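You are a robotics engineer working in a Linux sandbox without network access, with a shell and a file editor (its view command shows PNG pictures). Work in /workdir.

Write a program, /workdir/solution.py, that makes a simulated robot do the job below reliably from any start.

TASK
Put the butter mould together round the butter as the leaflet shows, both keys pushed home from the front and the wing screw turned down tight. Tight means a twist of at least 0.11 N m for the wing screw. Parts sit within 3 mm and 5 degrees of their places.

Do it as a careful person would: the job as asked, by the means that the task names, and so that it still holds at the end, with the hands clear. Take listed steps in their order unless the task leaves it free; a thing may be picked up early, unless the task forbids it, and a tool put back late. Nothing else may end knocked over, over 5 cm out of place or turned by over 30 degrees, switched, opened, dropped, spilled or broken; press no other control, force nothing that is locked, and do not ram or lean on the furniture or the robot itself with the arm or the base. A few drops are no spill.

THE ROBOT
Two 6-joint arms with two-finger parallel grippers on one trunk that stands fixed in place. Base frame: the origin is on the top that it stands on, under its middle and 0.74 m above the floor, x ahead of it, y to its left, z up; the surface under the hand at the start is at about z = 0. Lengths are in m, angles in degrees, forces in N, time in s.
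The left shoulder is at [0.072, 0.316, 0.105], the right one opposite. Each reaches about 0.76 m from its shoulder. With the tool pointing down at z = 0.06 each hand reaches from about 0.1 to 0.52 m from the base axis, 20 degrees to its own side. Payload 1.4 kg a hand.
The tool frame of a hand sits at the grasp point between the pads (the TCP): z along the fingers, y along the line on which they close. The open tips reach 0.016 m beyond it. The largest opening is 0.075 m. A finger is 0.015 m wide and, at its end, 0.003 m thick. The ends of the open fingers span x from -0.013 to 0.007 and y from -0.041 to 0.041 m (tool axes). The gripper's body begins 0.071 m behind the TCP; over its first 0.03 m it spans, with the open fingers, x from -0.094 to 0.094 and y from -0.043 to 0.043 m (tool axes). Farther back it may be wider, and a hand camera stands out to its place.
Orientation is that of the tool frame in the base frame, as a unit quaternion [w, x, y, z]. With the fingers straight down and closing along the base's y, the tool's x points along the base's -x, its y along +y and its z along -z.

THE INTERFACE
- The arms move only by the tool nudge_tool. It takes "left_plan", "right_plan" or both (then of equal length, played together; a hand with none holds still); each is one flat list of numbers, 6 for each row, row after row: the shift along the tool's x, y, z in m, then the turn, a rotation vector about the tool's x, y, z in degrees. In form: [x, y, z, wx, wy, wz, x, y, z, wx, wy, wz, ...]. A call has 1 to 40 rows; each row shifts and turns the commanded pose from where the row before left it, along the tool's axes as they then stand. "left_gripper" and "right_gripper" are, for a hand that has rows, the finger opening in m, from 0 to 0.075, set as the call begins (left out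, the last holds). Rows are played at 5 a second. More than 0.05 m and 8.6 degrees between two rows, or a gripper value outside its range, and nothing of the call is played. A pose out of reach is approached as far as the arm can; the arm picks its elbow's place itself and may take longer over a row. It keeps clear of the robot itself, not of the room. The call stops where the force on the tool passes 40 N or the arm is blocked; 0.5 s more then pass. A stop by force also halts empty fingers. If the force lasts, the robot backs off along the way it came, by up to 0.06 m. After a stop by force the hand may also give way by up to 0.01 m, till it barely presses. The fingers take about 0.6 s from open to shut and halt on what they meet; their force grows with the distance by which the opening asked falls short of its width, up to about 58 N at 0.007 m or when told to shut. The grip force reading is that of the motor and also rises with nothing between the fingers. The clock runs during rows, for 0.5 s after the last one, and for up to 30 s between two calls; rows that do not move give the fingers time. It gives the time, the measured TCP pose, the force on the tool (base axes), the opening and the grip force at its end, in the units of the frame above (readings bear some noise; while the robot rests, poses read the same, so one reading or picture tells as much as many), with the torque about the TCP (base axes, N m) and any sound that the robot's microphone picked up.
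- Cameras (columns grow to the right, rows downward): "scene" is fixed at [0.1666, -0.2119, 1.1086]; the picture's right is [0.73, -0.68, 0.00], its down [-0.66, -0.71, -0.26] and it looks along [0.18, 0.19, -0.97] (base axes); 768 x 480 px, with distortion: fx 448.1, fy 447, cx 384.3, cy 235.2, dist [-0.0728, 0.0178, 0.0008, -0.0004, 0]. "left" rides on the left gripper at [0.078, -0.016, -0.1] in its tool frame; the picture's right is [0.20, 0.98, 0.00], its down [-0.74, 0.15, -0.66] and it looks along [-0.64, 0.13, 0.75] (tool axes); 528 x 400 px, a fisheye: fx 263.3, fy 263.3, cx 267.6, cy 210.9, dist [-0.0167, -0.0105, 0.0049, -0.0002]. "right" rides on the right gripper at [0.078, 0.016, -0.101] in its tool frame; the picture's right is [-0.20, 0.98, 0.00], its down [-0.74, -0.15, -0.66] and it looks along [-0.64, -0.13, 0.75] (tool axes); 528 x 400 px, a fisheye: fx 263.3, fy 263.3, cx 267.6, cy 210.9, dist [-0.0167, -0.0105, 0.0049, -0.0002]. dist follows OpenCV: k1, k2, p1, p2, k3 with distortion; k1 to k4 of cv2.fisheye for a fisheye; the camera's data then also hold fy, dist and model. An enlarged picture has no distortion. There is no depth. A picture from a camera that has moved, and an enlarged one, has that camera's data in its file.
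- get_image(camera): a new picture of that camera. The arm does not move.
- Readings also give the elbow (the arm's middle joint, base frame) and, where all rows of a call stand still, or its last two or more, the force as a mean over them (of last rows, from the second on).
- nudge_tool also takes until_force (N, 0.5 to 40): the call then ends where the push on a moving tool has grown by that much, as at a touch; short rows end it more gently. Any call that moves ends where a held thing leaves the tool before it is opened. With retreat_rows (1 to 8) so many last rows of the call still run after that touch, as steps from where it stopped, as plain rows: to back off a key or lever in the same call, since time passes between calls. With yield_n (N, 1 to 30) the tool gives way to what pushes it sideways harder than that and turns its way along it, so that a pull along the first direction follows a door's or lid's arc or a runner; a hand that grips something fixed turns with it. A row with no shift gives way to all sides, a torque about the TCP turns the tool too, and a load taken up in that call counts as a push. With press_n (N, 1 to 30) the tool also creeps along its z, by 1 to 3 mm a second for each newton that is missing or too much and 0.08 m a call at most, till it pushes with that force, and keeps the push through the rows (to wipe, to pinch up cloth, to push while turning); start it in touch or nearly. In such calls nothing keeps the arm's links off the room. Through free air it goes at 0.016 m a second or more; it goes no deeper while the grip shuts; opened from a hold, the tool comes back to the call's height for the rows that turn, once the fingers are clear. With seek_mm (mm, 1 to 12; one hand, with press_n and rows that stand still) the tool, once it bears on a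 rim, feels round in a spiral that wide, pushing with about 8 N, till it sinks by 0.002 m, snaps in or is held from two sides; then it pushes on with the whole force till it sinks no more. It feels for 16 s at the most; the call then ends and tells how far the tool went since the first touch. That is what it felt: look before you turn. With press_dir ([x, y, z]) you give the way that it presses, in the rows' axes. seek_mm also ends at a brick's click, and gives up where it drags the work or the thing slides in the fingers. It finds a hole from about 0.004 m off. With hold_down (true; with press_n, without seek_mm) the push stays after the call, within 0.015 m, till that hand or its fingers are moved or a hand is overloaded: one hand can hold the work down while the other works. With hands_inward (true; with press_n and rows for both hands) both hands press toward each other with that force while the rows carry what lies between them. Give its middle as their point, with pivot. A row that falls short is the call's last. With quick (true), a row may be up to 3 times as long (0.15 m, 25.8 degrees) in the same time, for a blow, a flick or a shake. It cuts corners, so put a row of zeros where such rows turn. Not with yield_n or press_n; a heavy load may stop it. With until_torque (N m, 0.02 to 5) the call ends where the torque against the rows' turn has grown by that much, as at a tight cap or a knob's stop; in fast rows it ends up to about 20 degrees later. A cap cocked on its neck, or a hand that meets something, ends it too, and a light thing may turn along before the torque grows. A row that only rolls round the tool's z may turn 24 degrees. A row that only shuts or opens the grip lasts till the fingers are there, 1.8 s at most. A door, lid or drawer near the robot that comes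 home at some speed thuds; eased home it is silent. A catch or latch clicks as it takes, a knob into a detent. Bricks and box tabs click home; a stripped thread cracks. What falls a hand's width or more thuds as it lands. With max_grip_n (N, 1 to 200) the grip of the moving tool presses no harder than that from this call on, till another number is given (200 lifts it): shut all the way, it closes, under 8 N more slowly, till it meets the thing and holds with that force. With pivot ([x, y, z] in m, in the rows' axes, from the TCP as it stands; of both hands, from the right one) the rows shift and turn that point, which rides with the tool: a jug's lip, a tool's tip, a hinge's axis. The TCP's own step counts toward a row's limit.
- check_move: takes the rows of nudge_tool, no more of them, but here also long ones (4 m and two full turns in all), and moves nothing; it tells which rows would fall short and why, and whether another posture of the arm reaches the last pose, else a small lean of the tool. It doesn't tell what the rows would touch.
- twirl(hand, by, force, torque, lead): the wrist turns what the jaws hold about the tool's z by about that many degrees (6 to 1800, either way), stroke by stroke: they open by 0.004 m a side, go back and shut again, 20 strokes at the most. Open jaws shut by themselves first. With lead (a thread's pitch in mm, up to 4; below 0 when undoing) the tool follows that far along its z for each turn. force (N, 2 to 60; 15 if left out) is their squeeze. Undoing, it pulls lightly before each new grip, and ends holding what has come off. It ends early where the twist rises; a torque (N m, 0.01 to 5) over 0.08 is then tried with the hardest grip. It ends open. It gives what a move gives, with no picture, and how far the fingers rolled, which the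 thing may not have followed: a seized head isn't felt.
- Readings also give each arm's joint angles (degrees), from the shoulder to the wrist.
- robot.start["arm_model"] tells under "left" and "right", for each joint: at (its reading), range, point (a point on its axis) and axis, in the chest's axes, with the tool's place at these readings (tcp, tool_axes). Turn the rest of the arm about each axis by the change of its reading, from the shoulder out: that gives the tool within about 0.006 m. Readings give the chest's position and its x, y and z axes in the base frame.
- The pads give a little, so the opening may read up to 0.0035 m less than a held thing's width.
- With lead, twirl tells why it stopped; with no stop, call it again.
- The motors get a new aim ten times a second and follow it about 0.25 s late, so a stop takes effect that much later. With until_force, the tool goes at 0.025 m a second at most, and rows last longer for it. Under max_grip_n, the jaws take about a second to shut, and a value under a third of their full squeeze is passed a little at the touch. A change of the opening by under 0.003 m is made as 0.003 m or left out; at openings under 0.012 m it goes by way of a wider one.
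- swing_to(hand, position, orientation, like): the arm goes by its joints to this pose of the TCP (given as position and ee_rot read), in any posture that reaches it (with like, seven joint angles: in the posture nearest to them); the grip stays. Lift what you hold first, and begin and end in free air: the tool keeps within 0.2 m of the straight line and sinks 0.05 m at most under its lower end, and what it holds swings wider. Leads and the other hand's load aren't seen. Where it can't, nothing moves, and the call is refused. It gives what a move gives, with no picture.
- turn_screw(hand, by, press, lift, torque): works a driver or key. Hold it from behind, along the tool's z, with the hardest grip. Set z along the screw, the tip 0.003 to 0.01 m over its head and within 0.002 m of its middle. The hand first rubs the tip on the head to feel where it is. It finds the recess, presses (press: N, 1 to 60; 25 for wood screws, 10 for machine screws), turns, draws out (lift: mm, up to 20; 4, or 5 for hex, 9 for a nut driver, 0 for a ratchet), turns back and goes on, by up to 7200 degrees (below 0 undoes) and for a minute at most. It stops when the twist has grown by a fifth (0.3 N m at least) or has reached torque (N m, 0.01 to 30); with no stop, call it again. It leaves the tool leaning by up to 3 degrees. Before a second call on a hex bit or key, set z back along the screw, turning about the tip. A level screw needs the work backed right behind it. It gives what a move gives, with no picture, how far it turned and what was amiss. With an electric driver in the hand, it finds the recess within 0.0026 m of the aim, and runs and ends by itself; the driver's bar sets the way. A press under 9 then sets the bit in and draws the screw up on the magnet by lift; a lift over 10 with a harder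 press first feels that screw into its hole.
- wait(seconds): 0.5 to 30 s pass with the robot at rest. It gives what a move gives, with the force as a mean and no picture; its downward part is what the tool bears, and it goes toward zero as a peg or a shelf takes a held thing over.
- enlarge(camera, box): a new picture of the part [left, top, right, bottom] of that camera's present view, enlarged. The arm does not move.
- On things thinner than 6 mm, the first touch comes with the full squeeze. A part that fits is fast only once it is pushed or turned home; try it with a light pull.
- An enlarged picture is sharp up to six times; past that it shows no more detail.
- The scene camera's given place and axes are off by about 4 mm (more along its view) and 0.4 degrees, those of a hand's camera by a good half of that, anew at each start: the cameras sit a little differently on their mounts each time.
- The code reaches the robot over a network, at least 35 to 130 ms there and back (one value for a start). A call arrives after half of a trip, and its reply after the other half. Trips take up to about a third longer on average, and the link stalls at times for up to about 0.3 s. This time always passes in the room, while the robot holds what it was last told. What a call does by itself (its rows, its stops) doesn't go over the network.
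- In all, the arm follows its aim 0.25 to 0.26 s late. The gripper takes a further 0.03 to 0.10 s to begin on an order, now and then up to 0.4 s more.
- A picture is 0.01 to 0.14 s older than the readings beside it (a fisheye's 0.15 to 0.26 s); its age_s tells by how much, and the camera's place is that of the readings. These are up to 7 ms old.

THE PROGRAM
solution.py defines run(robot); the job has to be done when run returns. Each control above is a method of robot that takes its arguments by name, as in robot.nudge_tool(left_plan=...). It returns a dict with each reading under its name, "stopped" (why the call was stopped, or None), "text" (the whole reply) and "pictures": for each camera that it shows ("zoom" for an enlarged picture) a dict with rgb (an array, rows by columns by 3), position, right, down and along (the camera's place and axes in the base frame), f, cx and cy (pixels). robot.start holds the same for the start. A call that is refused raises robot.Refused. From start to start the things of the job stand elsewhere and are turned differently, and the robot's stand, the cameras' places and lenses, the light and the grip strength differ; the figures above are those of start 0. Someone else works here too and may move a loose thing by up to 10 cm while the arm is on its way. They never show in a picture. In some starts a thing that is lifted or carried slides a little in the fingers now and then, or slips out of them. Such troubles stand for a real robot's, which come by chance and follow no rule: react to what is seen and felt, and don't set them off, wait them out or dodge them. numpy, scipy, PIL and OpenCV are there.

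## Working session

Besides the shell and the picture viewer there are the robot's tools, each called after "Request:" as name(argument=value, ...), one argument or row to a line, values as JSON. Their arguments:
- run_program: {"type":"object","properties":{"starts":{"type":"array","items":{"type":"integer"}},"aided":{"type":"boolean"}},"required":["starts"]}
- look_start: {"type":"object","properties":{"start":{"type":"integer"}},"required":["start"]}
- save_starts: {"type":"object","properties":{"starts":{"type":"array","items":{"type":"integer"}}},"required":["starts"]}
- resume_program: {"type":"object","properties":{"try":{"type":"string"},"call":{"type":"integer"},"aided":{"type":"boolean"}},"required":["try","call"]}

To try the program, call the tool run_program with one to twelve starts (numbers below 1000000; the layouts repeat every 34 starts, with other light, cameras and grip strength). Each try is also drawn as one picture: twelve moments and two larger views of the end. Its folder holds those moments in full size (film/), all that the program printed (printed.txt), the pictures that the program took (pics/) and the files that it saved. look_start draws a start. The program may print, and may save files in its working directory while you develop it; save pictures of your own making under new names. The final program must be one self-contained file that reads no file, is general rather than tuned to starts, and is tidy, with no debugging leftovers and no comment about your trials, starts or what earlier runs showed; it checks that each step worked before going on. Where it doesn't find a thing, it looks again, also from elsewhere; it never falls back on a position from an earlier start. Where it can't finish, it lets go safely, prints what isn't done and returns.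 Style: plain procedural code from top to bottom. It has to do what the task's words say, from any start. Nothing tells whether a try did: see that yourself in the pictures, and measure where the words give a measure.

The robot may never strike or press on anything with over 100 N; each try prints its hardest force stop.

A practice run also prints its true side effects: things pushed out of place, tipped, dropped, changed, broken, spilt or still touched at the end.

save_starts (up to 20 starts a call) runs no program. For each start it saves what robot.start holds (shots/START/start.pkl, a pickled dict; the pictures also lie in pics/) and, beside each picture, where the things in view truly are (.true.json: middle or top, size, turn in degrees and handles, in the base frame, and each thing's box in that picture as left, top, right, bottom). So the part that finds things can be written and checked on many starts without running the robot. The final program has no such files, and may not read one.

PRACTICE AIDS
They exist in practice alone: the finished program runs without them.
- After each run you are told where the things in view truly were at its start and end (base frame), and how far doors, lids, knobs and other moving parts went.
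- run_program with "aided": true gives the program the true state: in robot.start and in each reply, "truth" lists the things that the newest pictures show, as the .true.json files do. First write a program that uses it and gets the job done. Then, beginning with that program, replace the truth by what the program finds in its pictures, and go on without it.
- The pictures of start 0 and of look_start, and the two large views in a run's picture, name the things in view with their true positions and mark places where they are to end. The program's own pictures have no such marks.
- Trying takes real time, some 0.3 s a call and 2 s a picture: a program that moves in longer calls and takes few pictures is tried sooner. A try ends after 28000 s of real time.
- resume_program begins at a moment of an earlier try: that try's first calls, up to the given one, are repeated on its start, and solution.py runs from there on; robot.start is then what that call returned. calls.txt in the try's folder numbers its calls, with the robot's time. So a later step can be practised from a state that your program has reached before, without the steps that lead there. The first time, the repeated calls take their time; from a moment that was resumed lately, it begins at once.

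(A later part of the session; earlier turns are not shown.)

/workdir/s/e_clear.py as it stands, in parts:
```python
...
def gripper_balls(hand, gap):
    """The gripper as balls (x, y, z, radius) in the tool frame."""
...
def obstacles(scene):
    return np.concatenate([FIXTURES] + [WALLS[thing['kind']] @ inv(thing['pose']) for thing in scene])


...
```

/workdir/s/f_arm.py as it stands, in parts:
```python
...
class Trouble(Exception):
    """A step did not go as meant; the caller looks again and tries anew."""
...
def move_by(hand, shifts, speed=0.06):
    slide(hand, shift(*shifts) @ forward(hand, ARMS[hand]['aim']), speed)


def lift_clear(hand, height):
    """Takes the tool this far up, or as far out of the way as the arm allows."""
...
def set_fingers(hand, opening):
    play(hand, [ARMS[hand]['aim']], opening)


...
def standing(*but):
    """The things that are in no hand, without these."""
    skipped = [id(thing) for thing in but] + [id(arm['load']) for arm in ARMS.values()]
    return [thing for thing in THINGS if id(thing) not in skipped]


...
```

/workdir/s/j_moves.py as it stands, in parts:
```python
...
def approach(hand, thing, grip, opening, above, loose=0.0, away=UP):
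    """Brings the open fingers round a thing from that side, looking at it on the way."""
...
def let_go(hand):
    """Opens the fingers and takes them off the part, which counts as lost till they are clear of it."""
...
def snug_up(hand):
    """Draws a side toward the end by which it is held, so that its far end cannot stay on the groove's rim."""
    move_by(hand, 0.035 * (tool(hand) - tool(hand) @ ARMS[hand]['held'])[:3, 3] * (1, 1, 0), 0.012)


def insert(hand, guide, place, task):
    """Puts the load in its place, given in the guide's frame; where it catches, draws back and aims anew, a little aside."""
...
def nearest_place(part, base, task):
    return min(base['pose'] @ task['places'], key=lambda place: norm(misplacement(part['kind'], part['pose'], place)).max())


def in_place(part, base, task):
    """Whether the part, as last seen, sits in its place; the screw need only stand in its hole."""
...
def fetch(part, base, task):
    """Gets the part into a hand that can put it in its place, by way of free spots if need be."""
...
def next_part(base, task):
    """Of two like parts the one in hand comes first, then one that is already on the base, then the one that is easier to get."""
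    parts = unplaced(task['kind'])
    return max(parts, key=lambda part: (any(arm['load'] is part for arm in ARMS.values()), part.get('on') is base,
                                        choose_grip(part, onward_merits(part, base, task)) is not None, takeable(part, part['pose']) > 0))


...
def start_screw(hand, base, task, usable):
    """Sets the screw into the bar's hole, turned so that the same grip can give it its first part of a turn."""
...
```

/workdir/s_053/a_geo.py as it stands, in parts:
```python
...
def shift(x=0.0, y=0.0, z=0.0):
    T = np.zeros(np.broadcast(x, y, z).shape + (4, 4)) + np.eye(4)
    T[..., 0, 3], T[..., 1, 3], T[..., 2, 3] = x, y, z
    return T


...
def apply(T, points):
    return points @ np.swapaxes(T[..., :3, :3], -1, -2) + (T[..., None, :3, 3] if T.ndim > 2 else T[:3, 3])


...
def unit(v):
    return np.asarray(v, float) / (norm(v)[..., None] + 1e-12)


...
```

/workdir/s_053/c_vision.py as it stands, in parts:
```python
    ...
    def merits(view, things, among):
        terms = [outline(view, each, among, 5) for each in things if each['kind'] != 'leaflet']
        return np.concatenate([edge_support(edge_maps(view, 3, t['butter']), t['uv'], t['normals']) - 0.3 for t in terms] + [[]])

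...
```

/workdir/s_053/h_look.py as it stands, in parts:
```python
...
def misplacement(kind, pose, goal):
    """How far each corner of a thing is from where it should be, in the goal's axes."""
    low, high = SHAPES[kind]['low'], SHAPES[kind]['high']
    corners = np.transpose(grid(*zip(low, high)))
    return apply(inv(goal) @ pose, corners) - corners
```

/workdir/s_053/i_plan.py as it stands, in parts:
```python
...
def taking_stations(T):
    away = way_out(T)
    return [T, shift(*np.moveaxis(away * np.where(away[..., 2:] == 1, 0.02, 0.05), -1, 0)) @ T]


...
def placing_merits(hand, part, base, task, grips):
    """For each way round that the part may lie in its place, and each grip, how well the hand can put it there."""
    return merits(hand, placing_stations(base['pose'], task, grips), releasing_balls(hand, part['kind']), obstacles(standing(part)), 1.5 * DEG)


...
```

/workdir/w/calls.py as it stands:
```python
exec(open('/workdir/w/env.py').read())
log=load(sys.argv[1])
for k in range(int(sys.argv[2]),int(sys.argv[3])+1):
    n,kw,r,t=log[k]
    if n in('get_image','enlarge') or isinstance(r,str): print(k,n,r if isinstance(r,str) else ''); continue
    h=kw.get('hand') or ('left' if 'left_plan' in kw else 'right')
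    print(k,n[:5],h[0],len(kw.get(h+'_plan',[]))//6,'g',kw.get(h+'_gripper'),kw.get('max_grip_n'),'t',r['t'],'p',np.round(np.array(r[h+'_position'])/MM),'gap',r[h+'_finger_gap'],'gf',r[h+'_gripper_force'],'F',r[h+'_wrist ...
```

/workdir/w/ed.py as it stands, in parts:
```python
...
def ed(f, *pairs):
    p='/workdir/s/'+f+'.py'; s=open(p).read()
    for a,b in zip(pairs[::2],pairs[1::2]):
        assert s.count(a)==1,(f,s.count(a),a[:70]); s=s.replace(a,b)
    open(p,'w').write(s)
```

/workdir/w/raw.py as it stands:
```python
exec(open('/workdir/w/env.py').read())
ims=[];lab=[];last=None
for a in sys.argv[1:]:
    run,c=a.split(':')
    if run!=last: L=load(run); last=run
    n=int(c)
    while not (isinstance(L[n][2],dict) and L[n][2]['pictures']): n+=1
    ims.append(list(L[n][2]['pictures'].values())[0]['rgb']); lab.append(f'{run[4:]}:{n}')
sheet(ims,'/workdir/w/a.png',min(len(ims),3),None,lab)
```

```bash
cd /workdir; python3 w/calls.py 053_start74 594 604 | cut -c1-150 | grep -v "get_im\|enlarge"; python3 w/calls.py 053_start79 570 584 | cut -c1-150| grep -v "get_im\|enlarge"; python3 w/calls.py 053_start74 718 723 | cut -c1-150; awk '$1>=560 && $1<=610' runs/053_start79/trace.txt | cut -c1-170; python3 w/raw.py 053_start74:601 053_start74:606 053_start74:609 053_start74:725
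```

```text
594 nudge l 5 g None None t 686.4 p [270. 224. 152.] gap 0.0131 gf 54.3 F [-1.7, 1.5, 2.9] 
595 nudge l 4 g None None t 687.8 p [276. 218. 153.] gap 0.0131 gf 54.7 F [-1.4, 2.3, -1.6] 
596 nudge l 4 g None None t 689.2 p [282. 214. 153.] gap 0.0131 gf 54.4 F [-3.1, 4.0, 0.0] 
597 nudge l 4 g None None t 690.6 p [288. 208. 154.] gap 0.013 gf 53.9 F [-3.1, 3.4, -0.2] 
598 nudge l 4 g None None t 692.0 p [294. 203. 154.] gap 0.013 gf 53.8 F [-3.9, 3.6, -1.3] 
599 nudge l 4 g None None t 693.4 p [294. 202. 154.] gap 0.013 gf 54.4 F [-4.9, 4.4, 0.7] 
602 nudge l 2 g None None t 694.8 p [292. 205. 154.] gap 0.013 gf 54.0 F [3.4, -2.5, 2.7] 
603 nudge l 7 g None None t 696.7 p [261. 228. 154.] gap 0.013 gf 54.2 F [4.9, -4.1, -1.3] 
604 nudge l 4 g None None t 698.1 p [247. 238. 158.] gap 0.0132 gf 54.4 F [1.8, -3.9, -10.4] 
571 nudge l 5 g None None t 677.7 p [308. 168. 156.] gap 0.0131 gf 53.3 F [-1.5, -1.6, 2.7] 
572 nudge l 4 g None None t 679.1 p [316. 170. 158.] gap 0.0131 gf 53.5 F [-3.2, 0.6, -1.1] 
573 nudge l 4 g None None t 680.6 p [324. 172. 158.] gap 0.0131 gf 53.2 F [-4.4, 0.9, -1.3] 
574 nudge l 4 g None None t 682.0 p [333. 173. 158.] gap 0.0131 gf 53.1 F [-4.8, 0.4, -3.8] 
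575 nudge l 4 g None None t 683.4 p [339. 174. 158.] gap 0.0131 gf 53.1 F [-5.4, 0.4, -2.4] 
576 nudge l 4 g None None t 684.7 p [340. 175. 158.] gap 0.0131 gf 52.8 F [-8.8, 1.8, 0.4] 
579 nudge l 2 g None None t 686.1 p [337. 173. 158.] gap 0.0131 gf 52.8 F [3.5, -2.5, 2.7] 
580 nudge l 7 g None None t 688.3 p [298. 165. 158.] gap 0.0131 gf 52.9 F [4.1, -3.2, -0.1] 
581 nudge l 4 g None None t 689.6 p [280. 166. 161.] gap 0.0131 gf 53.1 F [4.3, -1.8, -7.7] 
584 nudge l 7 g None None t 691.8 p [276. 166. 161.] gap 0.0131 gf 53.0 F [0.3, 1.0, -1.4] 
718 nudge l 5 g None None t 885.4 p [228. 326. 154.] gap 0.0131 gf 53.8 F [-0.7, -5.5, 5.6] 
719 nudge l 4 g None None t 886.8 p [233. 332. 154.] gap 0.0131 gf 53.5 F [-2.5, -2.4, 3.1] 
720 nudge l 4 g None None t 888.2 p [241. 337. 154.] gap 0.0131 gf 54.7 F [-3.6, -2.1, -0.8] 
721 nudge l 4 g None None t 889.5 p [246. 342. 156.] gap 0.0131 gf 53.5 F [-3.3, -1.9, -0.3] 
722 nudge l 4 g None None t 890.9 p [254. 347. 157.] gap 0.0131 gf 53.6 F [-3.4, -2.9, -4.1] 
723 nudge l 4 g None None t 892.3 p [255. 349. 156.] gap 0.013 gf 53.7 F [-5.9, -4.8, 0.3] 
 560   look l base m0.77/1221 w0.76 shift [-1.2 -1.6 -1.2] | load m0.73/94 off [ -0.5 -58.5  11.7] [ 0.1  0.4 -0.2]
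 563   look l base m0.78/1157 w0.77 shift [ 0.3 -0.5  0.6] | load m0.72/100 off [  0.1 -57.7  17.8] [-0.3  0.2 -0.3]
 567   look l base m0.76/1197 w0.75 shift [0.4 1.7 0.1] | load m0.70/102 off [  1.3 -44.7   2.7] [ 0.1 -0.  -0.2]
 570   look l base m0.76/1226 w0.75 shift [ 0.7 -0.6  0.3] | load m0.70/104 off [ -0.1 -45.3   3.6] [ 0.   0.1 -0.3]
 576   feed [10.4 -0.1 -0.8]
 578   look l base m0.78/1014 w0.76 shift [-0.5  1.7  0.4] | load m0.71/104 off [ 0.2 -4.9  0.5] [-2.2 -0.2 -1.3]
 583   look l | load m0.72/105 slip [ 0.  -2.8  2.6] [-3.4  0.   0. ]
 586   look l base m0.29/1320 w0.27 shift [-1.1  2.6  3.4] | load m0.74/105 off [  1.3 -74.7   4.5] [-3.9  0.7 -2.3]
 588   look l base m0.77/1100 w0.76 shift [ 18.4  -9.1 -17.3] | load m0.72/105 off [  3.5 -27.6   2.7] [-4.6  0.1 10. ]
 591   look l base m0.25/1288 w0.22 shift [2.4 2.1 2. ] | load m0.71/104 off [ -6.9 -69.1   7.6] [-3.2  2.  -1.5]
 593   look l base m0.55/1080 w0.44 shift [ 10.    2.5 -12.1] | load m0.72/104 off [  5.1 -35.2   5.2] [-3.9  1.4  8.7]
 595   look l base m0.78/1109 w0.76 shift [ 2.5 -3.  -4.4] | load m0.72/104 off [  3.5 -28.2   2.4] [-4.   1.9 10.3]
 598   look l base m0.37/1276 w0.31 shift [ 2.6  1.6 -2.5] | load m0.72/105 off [ -1.1 -59.4  10.9] [-2.6  0.3  0.8]
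 600   look l base m0.68/1139 w0.58 shift [  8.5  -6.  -12.4] | load m0.72/102 off [  3.5 -31.4   3.1] [-2.6  2.3  8.8]
 603   look l base m0.27/984 w0.26 shift [ 4.2 -3.7  1.8] | load m0.72/87 off [ -3.6 -42.2  37.6] [6.1 0.4 1. ]
 605   look l base m0.75/978 w0.71 shift [ 8.7  1.1 -4.3] | load m0.69/86 off [ -6.2 -29.7  44.1] [ 7.3 -1.8  5. ]
 608   look l base m0.74/1145 w0.69 shift [ 0.8  0.3 -0.5] | load m0.72/87 off [ -0.5 -51.7  24.1] [ 2.3 -0.3  0.3]
```

View /workdir/w/a.png

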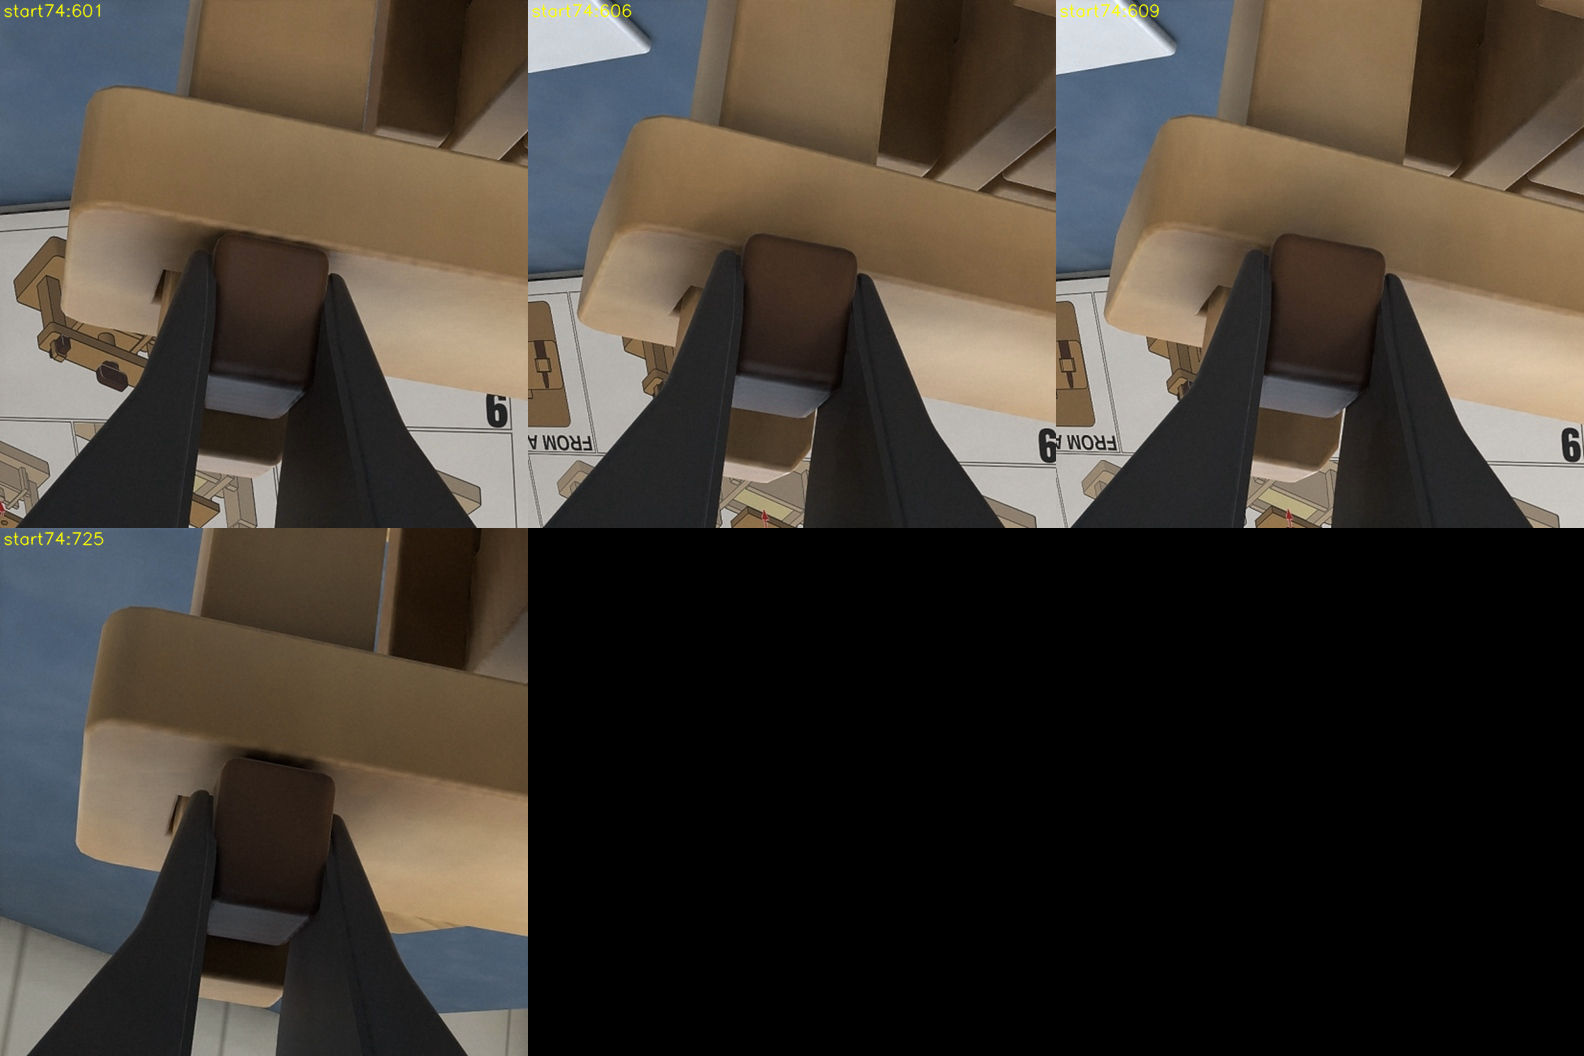

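```bash
cd /workdir; python3 - <<'E'
import sys; sys.path.insert(0,'w')
from ed import ed
ed('j_moves', '''    """Draws a held key out of its tenon, if it is in one."""
    key = ARMS[hand]['load']
    if key and key['kind'] == 'key' and 0.125 < key['pose'][2, 3] < 0.14:
        move_by(hand, -0.045 * key['pose'][:3, 1], 0.02)
''', '''    """Draws a held key out of its tenon, if it is in one; it is kept down on the bar, since a raised key binds."""
    key = ARMS[hand]['load']
    if key and key['kind'] == 'key' and 0.125 < key['pose'][2, 3] < 0.14:
        move_by(hand, -0.003 * UP, 0.02)
        move_by(hand, -0.045 * unit(key['pose'][:3, 1] * (1, 1, 0)), 0.02)
''',
'''        if short.max() < height + 0.012 and short.mean() < np.interp(height, task['let_go'], task['within']):
            return
        for station in (way_out * short.mean(), near, hover):
''', '''        within = np.interp(height, task['let_go'], task['within'])
        if short.max() < max(height + 0.012, within) and short.mean() < within:
            return
        for station in (*np.outer((short.mean(), near @ way_out), way_out) - task['bear'] / 2 * UP, hover):
''',
'''def check_seat(hand''', '''def sticks_out(part, base, task):
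    """Whether the part is a key that lies in its tenon without being home."""
    if part['kind'] != 'key' or part.get('on') is not base or in_place(part, base, task):
        return False
    miss = misplacement('key', part['pose'], nearest_place(part, base, task))
    return bool(np.all(np.abs(miss.mean(0)) < (0.004, 0.028, 0.006)) and np.ptp(miss, axis=0).max() < 0.015)


def push_home(key, base, task):
    """Pushes a key that sticks out of its tenon by its head, with shut fingers; gives the hand."""
    place, body, options = nearest_place(key, base, task), SHAPES['key'], []
    short, way = -(inv(place) @ key['pose'])[1, 3], place[:3, 1]
    for hand in SIDE:
        balls, grips = gripper_balls(hand, 0), PARTS['key']['grips'][PARTS['key']['final']]
        tips = apply(grips, balls[:, :3])
        foremost = np.where(tips[..., 2] < body['high'][2], tips[..., 1], -1).max(1)
        home = place @ shift(y=body['low'][1] - foremost) @ grips
        start = shift(*-(short + 0.008) * way) @ home
        merit = merits(hand, [*taking_stations(start), home], balls, obstacles(standing(key)), 1.5 * DEG)
        options += [(merit.max(), hand, start[merit.argmax()])]
    merit, hand, start = max(options, key=lambda option: option[0])
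    if merit < 0:
        base.pop('site', None)
        raise Trouble(f"no hand can push the {task['name']} home")
    approach(hand, key, inv(key['pose']) @ start, 0, 0.04, 1.0)
    move_by(hand, (short + 0.016) * way, 0.012)
    move_by(hand, -0.016 * way, 0.03)
    lift_clear(hand, 0.05)
    set_fingers(hand, PARTS['key']['opening'])
    return hand


def check_seat(hand''',
'''def fit_part(base, task):
    part = next_part(base, task)
    if not in_place(part, base, task):
        hand = fetch(part, base, task)
        merit = placing_merits(hand, part, base, task, inv(ARMS[hand]['held'])[None])[:, 0]
        if part['kind'] == 'screw':
            start_screw(hand, base, task, merit > min(0, merit.max() - 1e-6))
        else:
            insert(hand, base, task['places'][merit.argmax()], task)
        if part['kind'] == 'side':
            snug_up(hand)
        let_go(hand)
        part.update(on=base, pose=part['pose'] if part['kind'] == 'screw' else nearest_place(part, base, task))
        check_seat(hand, part, base, task)
    part.update(task=task['name'], pose=part['pose'] if part['kind'] == 'screw' else nearest_place(part, base, task))
''', '''def put_in(part, base, task):
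    """Fetches the part, puts it in its place and lets go; gives the hand."""
    hand = fetch(part, base, task)
    merit = placing_merits(hand, part, base, task, inv(ARMS[hand]['held'])[None])[:, 0]
    if part['kind'] == 'screw':
        start_screw(hand, base, task, merit > min(0, merit.max() - 1e-6))
    else:
        insert(hand, base, task['places'][merit.argmax()], task)
    if part['kind'] == 'side':
        snug_up(hand)
    let_go(hand)
    part['on'] = base
    return hand


def fit_part(base, task):
    part = next_part(base, task)
    if not in_place(part, base, task):
        if not sticks_out(part, base, task):
            hand = put_in(part, base, task)
        if sticks_out(part, base, task):
            hand = push_home(part, base, task)
        part['pose'] = part['pose'] if part['kind'] == 'screw' else nearest_place(part, base, task)
        check_seat(hand, part, base, task)
    part.update(task=task['name'], pose=part['pose'] if part['kind'] == 'screw' else nearest_place(part, base, task))
''')
ed('e_clear', "(100, -0.45, 131.9, 0), (0, -56, 18), (0, -45, 3), (-7, -7), (2.5, 2.5)", "(100, -0.45, 131.9, 0), (0, -56, 18), (0, -45, 3), (-7, -7), (16, 16)",
  "(-100, -0.45, 131.9, 0), (0, -56, 18), (0, -45, 3), (-7, -7), (2.5, 2.5)", "(-100, -0.45, 131.9, 0), (0, -56, 18), (0, -45, 3), (-7, -7), (16, 16)")
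E
cat s/z_log.py; cat mkr w/x_one.py
```

```text
# dev only: records every call for offline replay, traces the main functions
import pickle as _pickle, time as _time, traceback as _tb, copy as _copy, os as _os
_trace = open('trace.txt', 'w')
_L = {'grip': np.eye(4)}
def _say(*a):
    print(f"{len(_L['r'].log) - 1:4d}", *a, file=_trace, flush=True)
def _fmt(P): return f"({P[0,3]*1e3:.1f},{P[1,3]*1e3:.1f},{P[2,3]*1e3:.1f},{yaw_of(P)/DEG:.1f})"
def _state():
    return _copy.deepcopy((ARMS, THINGS))
class _Logged:
    def __init__(self, robot):
        self._robot, self.start, self.Refused, self.log = robot, robot.start, robot.Refused, [('start', {}, self._pack(robot.start), 0)]
        self.t0 = _time.time()
    def _pack(self, r):
        r = dict(r)
        r['pictures'] = {k: dict(v, rgb=cv2.imencode('.jpg', v['rgb'], [1, 97])[1]) for k, v in (r.get('pictures') or {}).items()}
        return r
    def __getattr__(self, name):
        def call(**kw):
            try:
                r = getattr(self._robot, name)(**kw)
            except self.Refused as e:
                self.log.append((name, kw, str(e), _time.time() - self.t0)); _say('REFUSED', name, e); raise
            self.log.append((name, kw, self._pack(r), _time.time() - self.t0))
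            if r.get('stopped'): _say('STOPPED', r['stopped'])
            if r.get('sound') or r.get('sounds'): _say('SOUND', r.get('sound') or r.get('sounds'))
            return r
        return call
_states = []
def _wrap(name, before=None, after=None):
    f = globals()[name]
    def g(*a, **k):
        if before: before(*a, **k)
        try:
            r = f(*a, **k)
        except Trouble as e:
            if not getattr(e, 'told', 0): _say('TROUBLE', name, e); e.told = 1
            raise
        if after: after(r, *a, **k)
        return r
    globals()[name] = g
def _look_before(hand, subject=None, *a, **k):
    _L['before'] = (len(_L['r'].log), _state(), [t is subject for t in THINGS].index(True) if subject else None, hand, a, k); _L['tool'] = inv(tool(hand)) @ subject['pose'] if subject else None
def _look_after(views, hand, subject=None, *a, **k):
    _states.append(_L['before'] + (_state(),))
    arm = ARMS[hand]; o = f"  look {hand[0]}"
    if subject:
        d = (inv(tool(hand)) @ subject['pose'] @ inv(_L['tool']))
        at = apply(_L['tool'], SHAPES[subject['kind']]['body'].mean(0))
        o += f" {subject['kind']} m{subject['match']:.2f}/{subject['edges']} w{subject.get('on', subject)['weakest']:.2f} shift {np.round((apply(d, at) - at) / MM, 1)}"
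    if arm['load']:
        o += f" | load m{arm['load']['match']:.2f}/{arm['load']['edges']}"
        if 'goal' in _L and subject:
            d = step_of(inv(subject['pose'] @ _L['goal']) @ arm['load']['pose']); o += f" off {np.round(d[:3] / MM, 1)} {np.round(d[3:] / DEG, 1)}"
        else: d = step_of(_L['grip'] @ arm['held']); o += f" slip {np.round(d[:3] / MM, 1)} {np.round(d[3:] / DEG, 1)}"
    elif subject and 'on' in subject and subject['on']['kind'] == 'base':
        o += ' at ' + _fmt(inv(subject['on']['pose']) @ subject['pose'])
    _say(o)
def _pick(hand, part, grip, spare=None):
    _L['grip'] = grip; _L.pop('goal', None)
    _say('pick', hand, part['kind'], _fmt(part['pose']), 'grip', np.round(grip[:3, 3] / MM), 'tilt', round(np.arcsin(grip[2, 0]) / DEG), 'lean', round(np.arcsin(grip[2, 1]) / DEG), 'SPARE %.0f' % (spare['width'] / MM) if spare else '', 'up', part['pose'][2, :3])
_wrap('glance', _look_before, _look_after)
_wrap('pick', _pick)
_wrap('measure_mount', None, lambda r, hand: _say('mount', step_of(ARMS[hand]['mount'] @ inv(ARMS[hand]['given_mount'])) * np.r_[[1e3] * 3, [1 / DEG] * 3]))
_wrap('survey', None, lambda r: _say('survey', *[t['kind'] + _fmt(t['pose']) + f"{t.get('match', 0):.2f}" for t in THINGS], ARMS['left']['usual'] / DEG, ARMS['right']['usual'] / DEG))
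_wrap('drag', lambda hand, base, grip, way: _say('drag', hand, _fmt(way[0]), '->', _fmt(way[-1])), lambda r, hand, base, *a: _say('  base at', _fmt(base['pose'])))
_wrap('set_down', lambda hand, pose, *a: _say('set_down', _fmt(pose), *a))
_wrap('insert', lambda hand, guide, place, task: (_L.update(goal=place), _say('insert', task['name'])))
_wrap('feed', None, lambda r, hand, *a: _say('  feed', np.round((forward(hand, ARMS[hand]['aim']) - tool(hand))[:3, 3] / MM, 1)))
_wrap('shut', None, lambda r, hand, *a: _say('  gap', round(ARMS[hand]['gap'] / MM, 1), next(c[2] for c in _L['r'].log[::-1] if hand + '_gripper_force' in c[2])[hand + '_gripper_force']))
_wrap('route'); _wrap('play'); _wrap('fit_part'); _wrap('fetch'); _wrap('arrange_base'); _wrap('start_screw')
def _mark(name):
    while name in _marks: name += '+'
    _say('STEP', name); snapshot(name)
_wrap('do_step', lambda base, task: _mark(task['name'])); _wrap('tighten', lambda *a: _mark('tighten')); _wrap('recover', lambda: _mark('recover'))
_wrap('search', lambda kind, *a: _say('search', kind), lambda r, *a: _say('  found', r[0] and (_fmt(r[0]['pose']), round(r[0]['match'], 2)), len(r[1])))
_wrap('stroke', None, lambda r, *a: _say('  stroke', r, TWISTS['free'][-4:], TWISTS['stiff']))
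_wrap('lettering', None, lambda r, *a: _say('lettering', round(r, 3)))
_wrap('push', lambda part: _say('push', part['kind'], _fmt(part['pose']))); _wrap('found_at_home', None, lambda r, *a: _say('found_at_home', r)); _wrap('inspect', lambda p: _say('inspect', p['kind'])); _wrap('wriggle', None, lambda r, *a: _say('  wriggle', r)); _wrap('refind'); _wrap('check_neighbours'); _wrap('find_missing')
def _seat(r, hand, part, base, task):
    if part['kind'] != 'screw': _say('  seat', np.abs(misplacement(part['kind'], part['pose'], nearest_place(part, base, task))).max(0) / MM)
_wrap('check_seat', None, _seat); _wrap('draw_out'); _wrap('snug_up', None, lambda r, hand: _say('  snug', ARMS[hand]['force']))
_falls = []
def _fell(r, kind, around, reach):
    _say('  fallen_near', kind, np.round(around / MM), round(reach, 2), r and f"{_fmt(r['pose'])} {r['pose'][2, :3]} m{r['match']:.2f}/{r['edges']} gain {r['gain']:.2f}")
def _viewed(r, around, reach, scene):
    _falls.append((len(_L['r'].log), _copy.deepcopy(([{k: v[k] for k in ('rgb', 'f', 'cx', 'cy', 'pose', 'grippers', 'hand')} | dict(whole=dict(rgb=v['whole']['rgb'])) for v in r[0]], r[1], around, reach, scene))))
_wrap('fallen_near', None, _fell); _wrap('views_round', None, _viewed); _wrap('hand_over', lambda giver, *a: _say('hand_over', giver))
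_wrap('settle', None, lambda r, part, scene: _say('  settled', _fmt(part['pose']), part['pose'][2, :3], 'on' in part and part['on']['kind']))
_marks = {}
def snapshot(name): _marks[name] = (len(_L['r'].log) - 1 + _L.get('first', 0), _state())
def _resume(robot):
    global _RESUME
    if isinstance(_RESUME, dict): _RESUME = _RESUME[min(_RESUME, key=lambda t: abs(t - robot.start['t']))]
    (A, T), table = _pickle.load(open(_RESUME[0], 'rb'))[0][_RESUME[1]][1], _pickle.load(open(_RESUME[0], 'rb'))[1]
    _L['first'] = _pickle.load(open(_RESUME[0], 'rb'))[0][_RESUME[1]][0]
    ROBOT['robot'] = robot; THINGS[:] = T; TABLE.update(table)
    for h in SIDE: ARMS[h].clear(); ARMS[h].update({'barred': [], 'tried': [], **A[h]}, **(dict(grip=PARTS[A[h]['load']['kind']]) if A[h]['load'] else {}))
    for t in THINGS:
        if t.pop('sited', 0): t['site'] = t['pose']
    try:
        if 'extra' in globals(): extra()
        else:
            if _RESUME[1].startswith('recover'): recover()
            finish()
    except Trouble as e: print('GAVE UP', e)
    withdraw()
_RESUME = None
_run = run
def run(robot):
    np.set_printoptions(precision=2, suppress=True, linewidth=200)
    r = _L['r'] = _Logged(robot)
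    try:
        (_resume if _RESUME else _run)(r)
    except Exception as e:
        print('CRASH', repr(e), '|', ' > '.join(f'{f.name}:{f.lineno}' for f in _tb.extract_tb(e.__traceback__) if f.name != 'g'))
    finally:
        snapshot('end'); _pickle.dump((_marks, TABLE), open('marks.pkl', 'wb'))
        _pickle.dump(_falls, open('falls.pkl', 'wb')); _pickle.dump(r.log, open('log.pkl', 'wb')); _pickle.dump((_states, TABLE), open('states.pkl', 'wb'))
        print('calls', len(r.log), 'real s', round(_time.time() - r.t0), 'cpu', round(_time.process_time()), 'rss', __import__('resource').getrusage(0).ru_maxrss // 1024)
#!/usr/bin/env python3
# usage: ./mkr extra.py|- 'RUN:mark' ...
import sys,os,pickle
os.system('./mk'); R={}
for a in sys.argv[2:]:
    run,mark=a.split(':'); n=pickle.load(open(f'runs/{run}/marks.pkl','rb'))[0][mark][0]; L=pickle.load(open(f'runs/{run}/log.pkl','rb'))
    first=pickle.load(open(f'runs/{run}/marks.pkl','rb'))[0]['end'][0]-(len(L)-1)
    t=[r[2]['t'] for r in L[:n-first+1] if isinstance(r[2],dict) and 't' in r[2]][-1]; R[t]=(f'/workdir/runs/{run}/marks.pkl',mark); print(run,mark,'call',n,'t',t)
open('solution.py','a').write(f'_RESUME = {R!r}\n'+(open(sys.argv[1]).read() if sys.argv[1]!='-' else ''))
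def extra():
    base = of_kind('base')[0]
    if _RESUME[1].startswith('recover'): persist(recover)
    kind = next(t for t in STEPS if not done(t))['kind']
    for task in [t for t in STEPS if not done(t) and t['kind'] == kind]:
        persist(do_step, base, task)
        print('done', task['name'])
```

```bash
cd /workdir; sed -n 100,167p s/b_shapes.py; cat s/d_tumbled.py; awk '$1>=800 && $1<=850' runs/053_start76/trace.txt | cut -c1-150; awk '$1>=608 && $1<=660' runs/053_start80/trace.txt | cut -c1-170 | head -24
```

```text
def wire(corners):
    """Edge samples along a line, such as a printed one or an outline that is always seen from the same side."""
    corners = np.array(corners) * MM
    points = np.vstack([np.linspace(a, b, int(norm(b - a) / (0.5 * MM)), endpoint=False) for a, b in zip(corners, corners[1:])])
    normals = np.tile((0, 0, 1.0), (len(points), 1))
    return dict(points=points, along=unit(np.diff(points, axis=0, append=corners[-1:])), n1=normals, n2=normals, outward=normals,
                bevel=np.zeros(len(points)), smooth=np.zeros(len(points), bool))


def shape(colour, prisms, spacing=1.5 * MM, printed=()):
    """A body, with the outlines of what is printed on its top; these count only in close pictures."""
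    corners = np.vstack([pr['corners'] for pr in prisms])
    low, high = corners.min(0), corners.max(0)
    body = np.random.default_rng(0).uniform(low + MM, high - MM, (1500, 3))
    lines = [edge_samples(prisms, spacing)] + [wire([(x, y, high[2] / MM) for x, y in np.vstack([loop, loop[0]])]) for loop in printed]
    edges = {key: np.concatenate([line[key] for line in lines]) for key in lines[0]}
    return dict(edges, printed=np.arange(len(edges['points'])) >= len(lines[0]['points']), colour=colour, prisms=prisms, corners=corners,
                low=low, high=high, body=body[inside(prisms, body)][:48])


def base_prisms():
    grooves = [rect(151.3, 11.16, at=(0, y)) for y in (-32.03, 32.03)]
    prisms = [prism(rect(250, 140, 8.3), 0, 23.3, bevel=3.3), prism(rect(250, 140, 8.3), 23.3, 31.9, holes=grooves)]
    for side in (-1, 1):
        tenon = mirrored([(10, 115.9), (10, 153.1), (7.8, 156.5)]) + (100 * side, 0)
        prisms += [prism(rect(23.9, 31.7, at=(100 * side, 0)), 31.9, 115.9, bevel=0.7),
                   prism(tenon, -6.95, 6.95, 'y', [rect(8.4, 11.5, at=(100 * side, 137.65))], 0.7),
                   prism(disc(3.9, (30 * side, 0), 16), 31.9, 37.5), prism(disc(2.4, (30 * side, 0), 16), 37.5, 39.4)]
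    return prisms


BOARDS = {kind: [prism(mirrored(half), -5, 5, 'y', bevel=0.55)] for kind, half in (
    ('side', [(75, 0), (75, 64), (62.6, 64), (60.8, 60.8), (60.8, 35.5), (49.3, 35.5), (49.3, 60.8), (47.5, 64)]),
    ('end', [(24.6, 0), (26.4, 3.2), (26.4, 28.75), (37.7, 28.75), (37.7, 3.2), (39.5, 0), (52, 0), (52, 56)]))}
RACK_SLOTS = (('end', -81.4, 107.2), ('end', -41.4, 107.2), ('side', -1.3, 153.4), ('side', 38.7, 153.4))
RACK = [prism(rect(180, 207, 6.1), 0, 5, bevel=1.5),
        prism(rect(180, 207, 6.1), 5, 18.9, holes=[rect(length, 12.65, at=(0, y)) for _, y, length in RACK_SLOTS], bevel=0.2)]
SHAPES = {
    'base': shape('wood', base_prisms()),
    'bar': shape('wood', [prism(rect(248, 54, 6.5), 0, 16, holes=[rect(21.25, 15.17, at=(x, 0)) for x in (-100, 100)] + [disc(8.6)], bevel=0.5)]),
    'side': shape('wood', BOARDS['side']),
    'end': shape('wood', BOARDS['end']),
    'key': shape('walnut', [prism(rect(14, 20, at=(0, -16.5)), 0, 18, bevel=2.4), prism(mirrored([(3.45, -6.5), (3.45, 18.5), (1.85, 26.5)]), 0, 9, bevel=0.5)], MM),
    'press': shape('wood', [prism(rect(98, 52), 0, 10.1, bevel=1), prism(disc(12.9), 10.1, 34, bevel=1)]),
    'pattern': shape('walnut', [prism(rect(98, 52), 0, 12, bevel=1)], printed=[rect(90.4, 45.1), rect(87.6, 42.4)] + [disc(3.95, at, 16) for at in disc(11.5, corners=8)]),
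    'butter': shape('butter', [prism(rect(95.6, 50.8), 0, 32.2, bevel=3.2)]),
    'screw': shape('walnut', [prism(rect(50, 24, 7.2, (0, 42)), -7, 7, 'y', bevel=1.6), prism(disc(13), 21.7, 30), prism(disc(7.6), 0, 21.7)], MM),
    'slab': shape('white', [prism(rect(130, 80), 0, 5, bevel=1)]),
    'rack': shape('wood', RACK),
    'full rack': shape('wood', RACK + [placed(BOARDS[kind], shift(0, y * MM, 5 * MM))[0] for kind, y, _ in RACK_SLOTS]),
    'leaflet': shape('white', [prism([(-96.5, 0), (-85, 0), (53, 263), (50, 265)], -210, 210, 'x')], 5 * MM),
}


FINGER = dict(wire([(6.3, 17.2, -35.2), (6.2, 7.2, -11.2), (6.2, 2.3, 16.1), (5.2, 0, 15.8), (-5.2, 0, 15.8), (-17, 0, 2.7), (-30.2, 0, -16.2)]),
              colour='robot', printed=np.False_)


def gripper_prisms(gap):
    """The fingers and the gripper's body in the tool frame, a little large: they hide things from the hand's camera."""
    half = gap / MM / 2 - 0.5
    prisms = [prism(rect(104, 24, at=(-43, -78)), -46, 46, 'y')]
    for side in (-1, 1):
        wedge = np.array([(half, 17), (half, -70), (half + 25, -70), (half + 25, -48), (half + 9, -11), (half + 4, 17)]) * (side, 1)
        prisms += [prism(wedge[::side], -5, 7.5, 'x'),
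                   prism([(7, 17), (-6, 17), (-18, 3), (-52, -35), (-96, -51), (-96, -70), (7, -70)], *sorted((side * half, side * (half + 4))), 'y')]
    return prisms


# ---------------------------------------------------------------- finding a part that may have fallen anyhow

VOXEL = 0.003


def new_edges(view, scene):
    """The picture with a mask over the edges of the known things and over the robot."""
    known = cv2.morphologyEx(np.uint8(colours(view)['robot'] > 0.8), cv2.MORPH_OPEN, np.ones((11, 11)))
    for thing in scene:
        u, v = np.int32(outline(view, thing, scene, 2)['uv'] + 0.5).T
        known[v, u] = 1
    return dict({key: view[key] for key in view if isinstance(key, str)}, mask=1 - cv2.dilate(known, np.ones((7, 7), np.uint8)))


def tumbled_poses(kind, count, rng):
    """Turns of a part about its middle: lying on any of its sides, most of them leaning a little or much."""
    sides = np.array([turn('x', k * np.pi / 2) for k in (0, 0, 1, 1, 2, 3)] + [turn('y', k * np.pi / 2) for k in (1, 3)][:2 * (kind in ('key', 'screw'))])
    leans = rng.normal(size=(2, count)) * rng.choice((0, 1), (2, count)) * np.array([[30], [12]]) * DEG
    return turn('z', rng.uniform(-np.pi, np.pi, count)) @ turn('y', leans[1]) @ turn('x', leans[0]) @ sides[rng.integers(len(sides), size=count)]


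def tumbled(kind, views, scene, around, reach):
    """The poses, resting on or against whatever stands round this spot, in which the part best explains the new edges of these pictures."""
    body, rng = SHAPES[kind], np.random.default_rng(0)
    middle, corner = (body['low'] + body['high']) / 2, np.r_[around[:2] - reach, 0]
    size = np.array([int(2 * reach / VOXEL)] * 2 + [70])
    voxels = corner + VOXEL * (np.indices(size).reshape(3, -1).T + 0.5)
    solid = np.any([inside(SHAPES[thing['kind']]['prisms'], apply(inv(thing['pose']), voxels)) for thing in scene], 0)
    heights = (solid * voxels[:, 2]).reshape(size).max(2)
    visible = [(in_sight(view, voxels, scene) & (norm(voxels[:, :2] - around[:2]) < reach - VOXEL)).reshape(size) for view in views]
    masked = [new_edges(view, scene) for view in views]
    leaflet = [thing for thing in scene if thing['kind'] == 'leaflet']
    wrong = [cv2.erode(1 - likeness(view, body['colour']) * unexplained(view, leaflet), np.ones((15, 15))) for view in views]
    edges = np.flatnonzero(~body['printed'] & ~body['smooth'])
    edges = edges[np.linspace(0, len(edges) - 1, 80).astype(int)]
    points, along, n1, n2 = (np.float32(value[edges]) for value in (body['points'] - middle, body['along'], body['n1'], body['n2']))

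    def voxels_of(T):
        return tuple(np.moveaxis(np.clip(np.int32((apply(T, points) - corner) / VOXEL), 0, size - 1), -1, 0))

    def scores(T, blur):
        total, at = 0, voxels_of(T)
        for view, seen, off_colour in zip(masked, visible, wrong):
            C, eye = np.float32(inv(view['pose']) @ T), np.float32(inv(T)[:, :3] @ view['pose'][:, 3])
            X, way = apply(C, points), along @ np.swapaxes(C[:, :3, :3], 1, 2)
            uv, tangent = lens(view, X), way[..., :2] - X[..., :2] * way[..., 2:] / X[..., 2:]
            support = edge_support(edge_maps(view, blur, False), uv, tangent[..., ::-1] * np.float32((-1, 1)))
            facing = (eye @ n1.T > (n1 * points).sum(1)) | (eye @ n2.T > (n2 * points).sum(1))
            total = total + (facing * seen[at] * (support - 0.25 * lookup(view['mask'], uv) - lookup(off_colour, uv))).mean(1)
        return total / len(views)

    def rested(T):
        return shift(z=(heights[voxels_of(T)[:2]] - apply(T, points)[..., 2]).max(1)) @ T

    def best_of(T, blur, count):
        score = np.concatenate([scores(chunk, blur) for chunk in np.array_split(T, len(T) // 2000 + 1)])
        best = np.argsort(-score)[:count]
        return T[best], score[best]

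    near = (np.abs(voxels[:, 2] - 0.012 - np.repeat(heights.ravel(), size[2])) < 0.02) & (np.sum(visible, 0).ravel() > 1)
    spots = voxels[near]
    spots = spots[np.sum([lookup(off_colour, pixels(view, spots)) * seen.ravel()[near] for view, seen, off_colour in zip(views, visible, wrong)], 0) < 0.9]
    if not len(spots):
        return []
    rounds = [rested(shift(*spots[rng.integers(len(spots), size=4000)].T) @ tumbled_poses(kind, 4000, rng)) for _ in range(40)]
    T, score = best_of(np.concatenate(rounds), 21, 1500)
    for blur, count, spread in ((21, 600, 5), (13, 300, 3), (9, 100, 2), (5, 40, 1)):
        tries = np.repeat(T[None], 40, 0)
        noise = rng.normal(size=(6, 39, len(T))) * spread * MM
        turns = noise[3:] / np.maximum(norm(points[:, None] * (1 - np.eye(3))).max(0), 0.02)[:, None, None]
        tries[1:] = shift(*noise[:3]) @ T @ turn('x', turns[0]) @ turn('y', turns[1]) @ turn('z', turns[2])
        score = np.array([scores(each, blur) for each in tries])
        T, score = best_of(tries[score.argmax(0), np.arange(len(T))], blur, count)
    found = []
    for pose in T:
        corners = apply(pose, points)
        if all(norm(corners[:, None] - other['corners']).min(1).max() > 0.009 for other in found):
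            found.append(dict(kind=kind, pose=pose @ shift(*-middle), corners=corners))
    return found[:6]
 820   stroke True [0.08, 0.1, 0.17, 0.3] 35
 822 inspect screw
 828   look r screw m0.78/303 w0.77 shift [ 6.6 13.3 -5.8] at (0.0,-1.0,122.6,82.4)
 828 TROUBLE tighten the wing screw binds before it is down
 828 STEP recover
 828 STEP tighten+
 834   look l screw m0.80/356 w0.83 shift [-2.5 -1.9  0.5] at (0.3,-0.4,122.0,82.1)
 837   look l screw m0.78/390 w0.80 shift [-0.5 -0.1 -0.2] at (0.4,-0.3,121.8,82.1)
 840   look l screw m0.80/391 w0.82 shift [0.1 0.4 0.4] at (0.4,-0.4,121.7,82.1)
 843   look l screw m0.78/388 w0.80 shift [0.3 0.8 0.4] at (0.5,-0.3,121.6,82.1)
 846   look l screw m0.80/392 w0.80 shift [0.1 0.4 0.1] at (0.6,-0.3,121.6,82.1)
 848   gap 47.6 54.1
 608   fallen_near bar [148.  75.  12.] 0.14 (147.3,74.2,6.3,72.7) [-0.    0.01  1.  ] m0.96/826 gain 0.59
 608   settled (147.4,74.2,0.0,72.7) [-0.  0.  1.] False
 608 STEP bridge bar+
 608 pick left bar (147.4,74.2,0.0,72.7) grip [ 0.  0. 18.] tilt 16 lean 0  up [-0.  0.  1.]
 614   look l bar m0.94/501 w0.89 shift [ 4.6 -7.3 -1.5]
 617   look l bar m0.94/471 w0.82 shift [0.2 0.1 0.1]
 619 TROUBLE play the left arm stopped: left hand out of reach, approached as far as the arm can
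 619 STEP recover++
 621 STEP bridge bar++
 621 pick left bar (141.8,79.8,0.0,71.9) grip [ 0.  0. 18.] tilt -16 lean 0  up [-0.  0.  1.]
 625   look l bar m0.94/373 w0.86 shift [-2.4  0.3 -0.8]
 628   look l bar m0.93/400 w0.86 shift [ 0.5 -0.   0.2]
 630   gap 53.6 59.2
 634   look l | load m0.87/419 slip [-0.2 -0.1  0. ] [-0.   0.2 -0.1]
 634 insert bridge bar
 638   look l base m0.80/634 w0.70 shift [-4.5  0.4 -0.8] | load m0.82/418 off [  2.4 -44.9  54.9] [-0.4 -0.4 -0.3]
 641   look l base m0.79/631 w0.71 shift [0.3 0.4 0.3] | load m0.83/419 off [ -0.1 -45.3  59.8] [-0.6  0.2  0.2]
 645   look l base m0.83/606 w0.73 shift [-0.2  0.4 -0.4] | load m0.84/417 off [ -0.8 -44.9  45.3] [ 0.4  0.1 -0.2]
 654   feed [ 0.  -0.4 -1.2]
 656   look l base m0.78/477 w0.59 shift [ 0.6 -0.1  1.2] | load m0.90/305 off [-0.2  0.4  1.5] [-0.7 -0.3 -0. ]
```

```bash
cd /workdir; cat w/falls.py; python3 w/falls.py 053_start73:1:pattern
```

```text
# usage: falls.py RUN:K ...  -> overlays of the best fit in the three views of the K-th fallen_near
exec(open('/workdir/w/env.py').read())
ims=[]
for a in sys.argv[1:]:
    run,k,kind=a.split(':'); F=pickle.load(open(f'runs/{run}/falls.pkl','rb')); n,(views,play,around,reach,scene)=F[int(k)]
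    views_round=lambda *a:(views,play); f0=fit; seen=[]
    def fit(own,things,*a,**k):
        r=f0(own,things,*a,**k); seen.append((things[0],own)); return r
    t0=time.time(); THINGS[:]=scene; r=fallen_near(kind,around,reach); fit=f0
    print(a,n,f'{time.time()-t0:.0f}s',' | '.join(f"m{t['match']:.2f} g{t['gain']:.2f} {t['edges']} {t['pose'][2,:3].round(1)}" for t,_ in sorted(seen,key=lambda s:-(s[0]["match"]-.45)*s[0]["edges"])[:4]))
    t,own=max(seen,key=lambda s:(s[0]['match']-.45)*s[0]['edges']) if seen else (None,views)
    ims+=[overlay(v,[t] if t else [],scene+([t] if t else [])) for v in own]
sheet(ims,'w/a.png',3,400)
053_start73:1:pattern 136 12s m0.85 g0.52 600 [ 0. -0.  1.] | m0.85 g0.52 598 [ 0.1  0.  -1. ] | m0.77 g0.48 652 [-0.  -0.2  1. ] | m0.79 g0.51 603 [ 0.1 -0.  -1. ]
```

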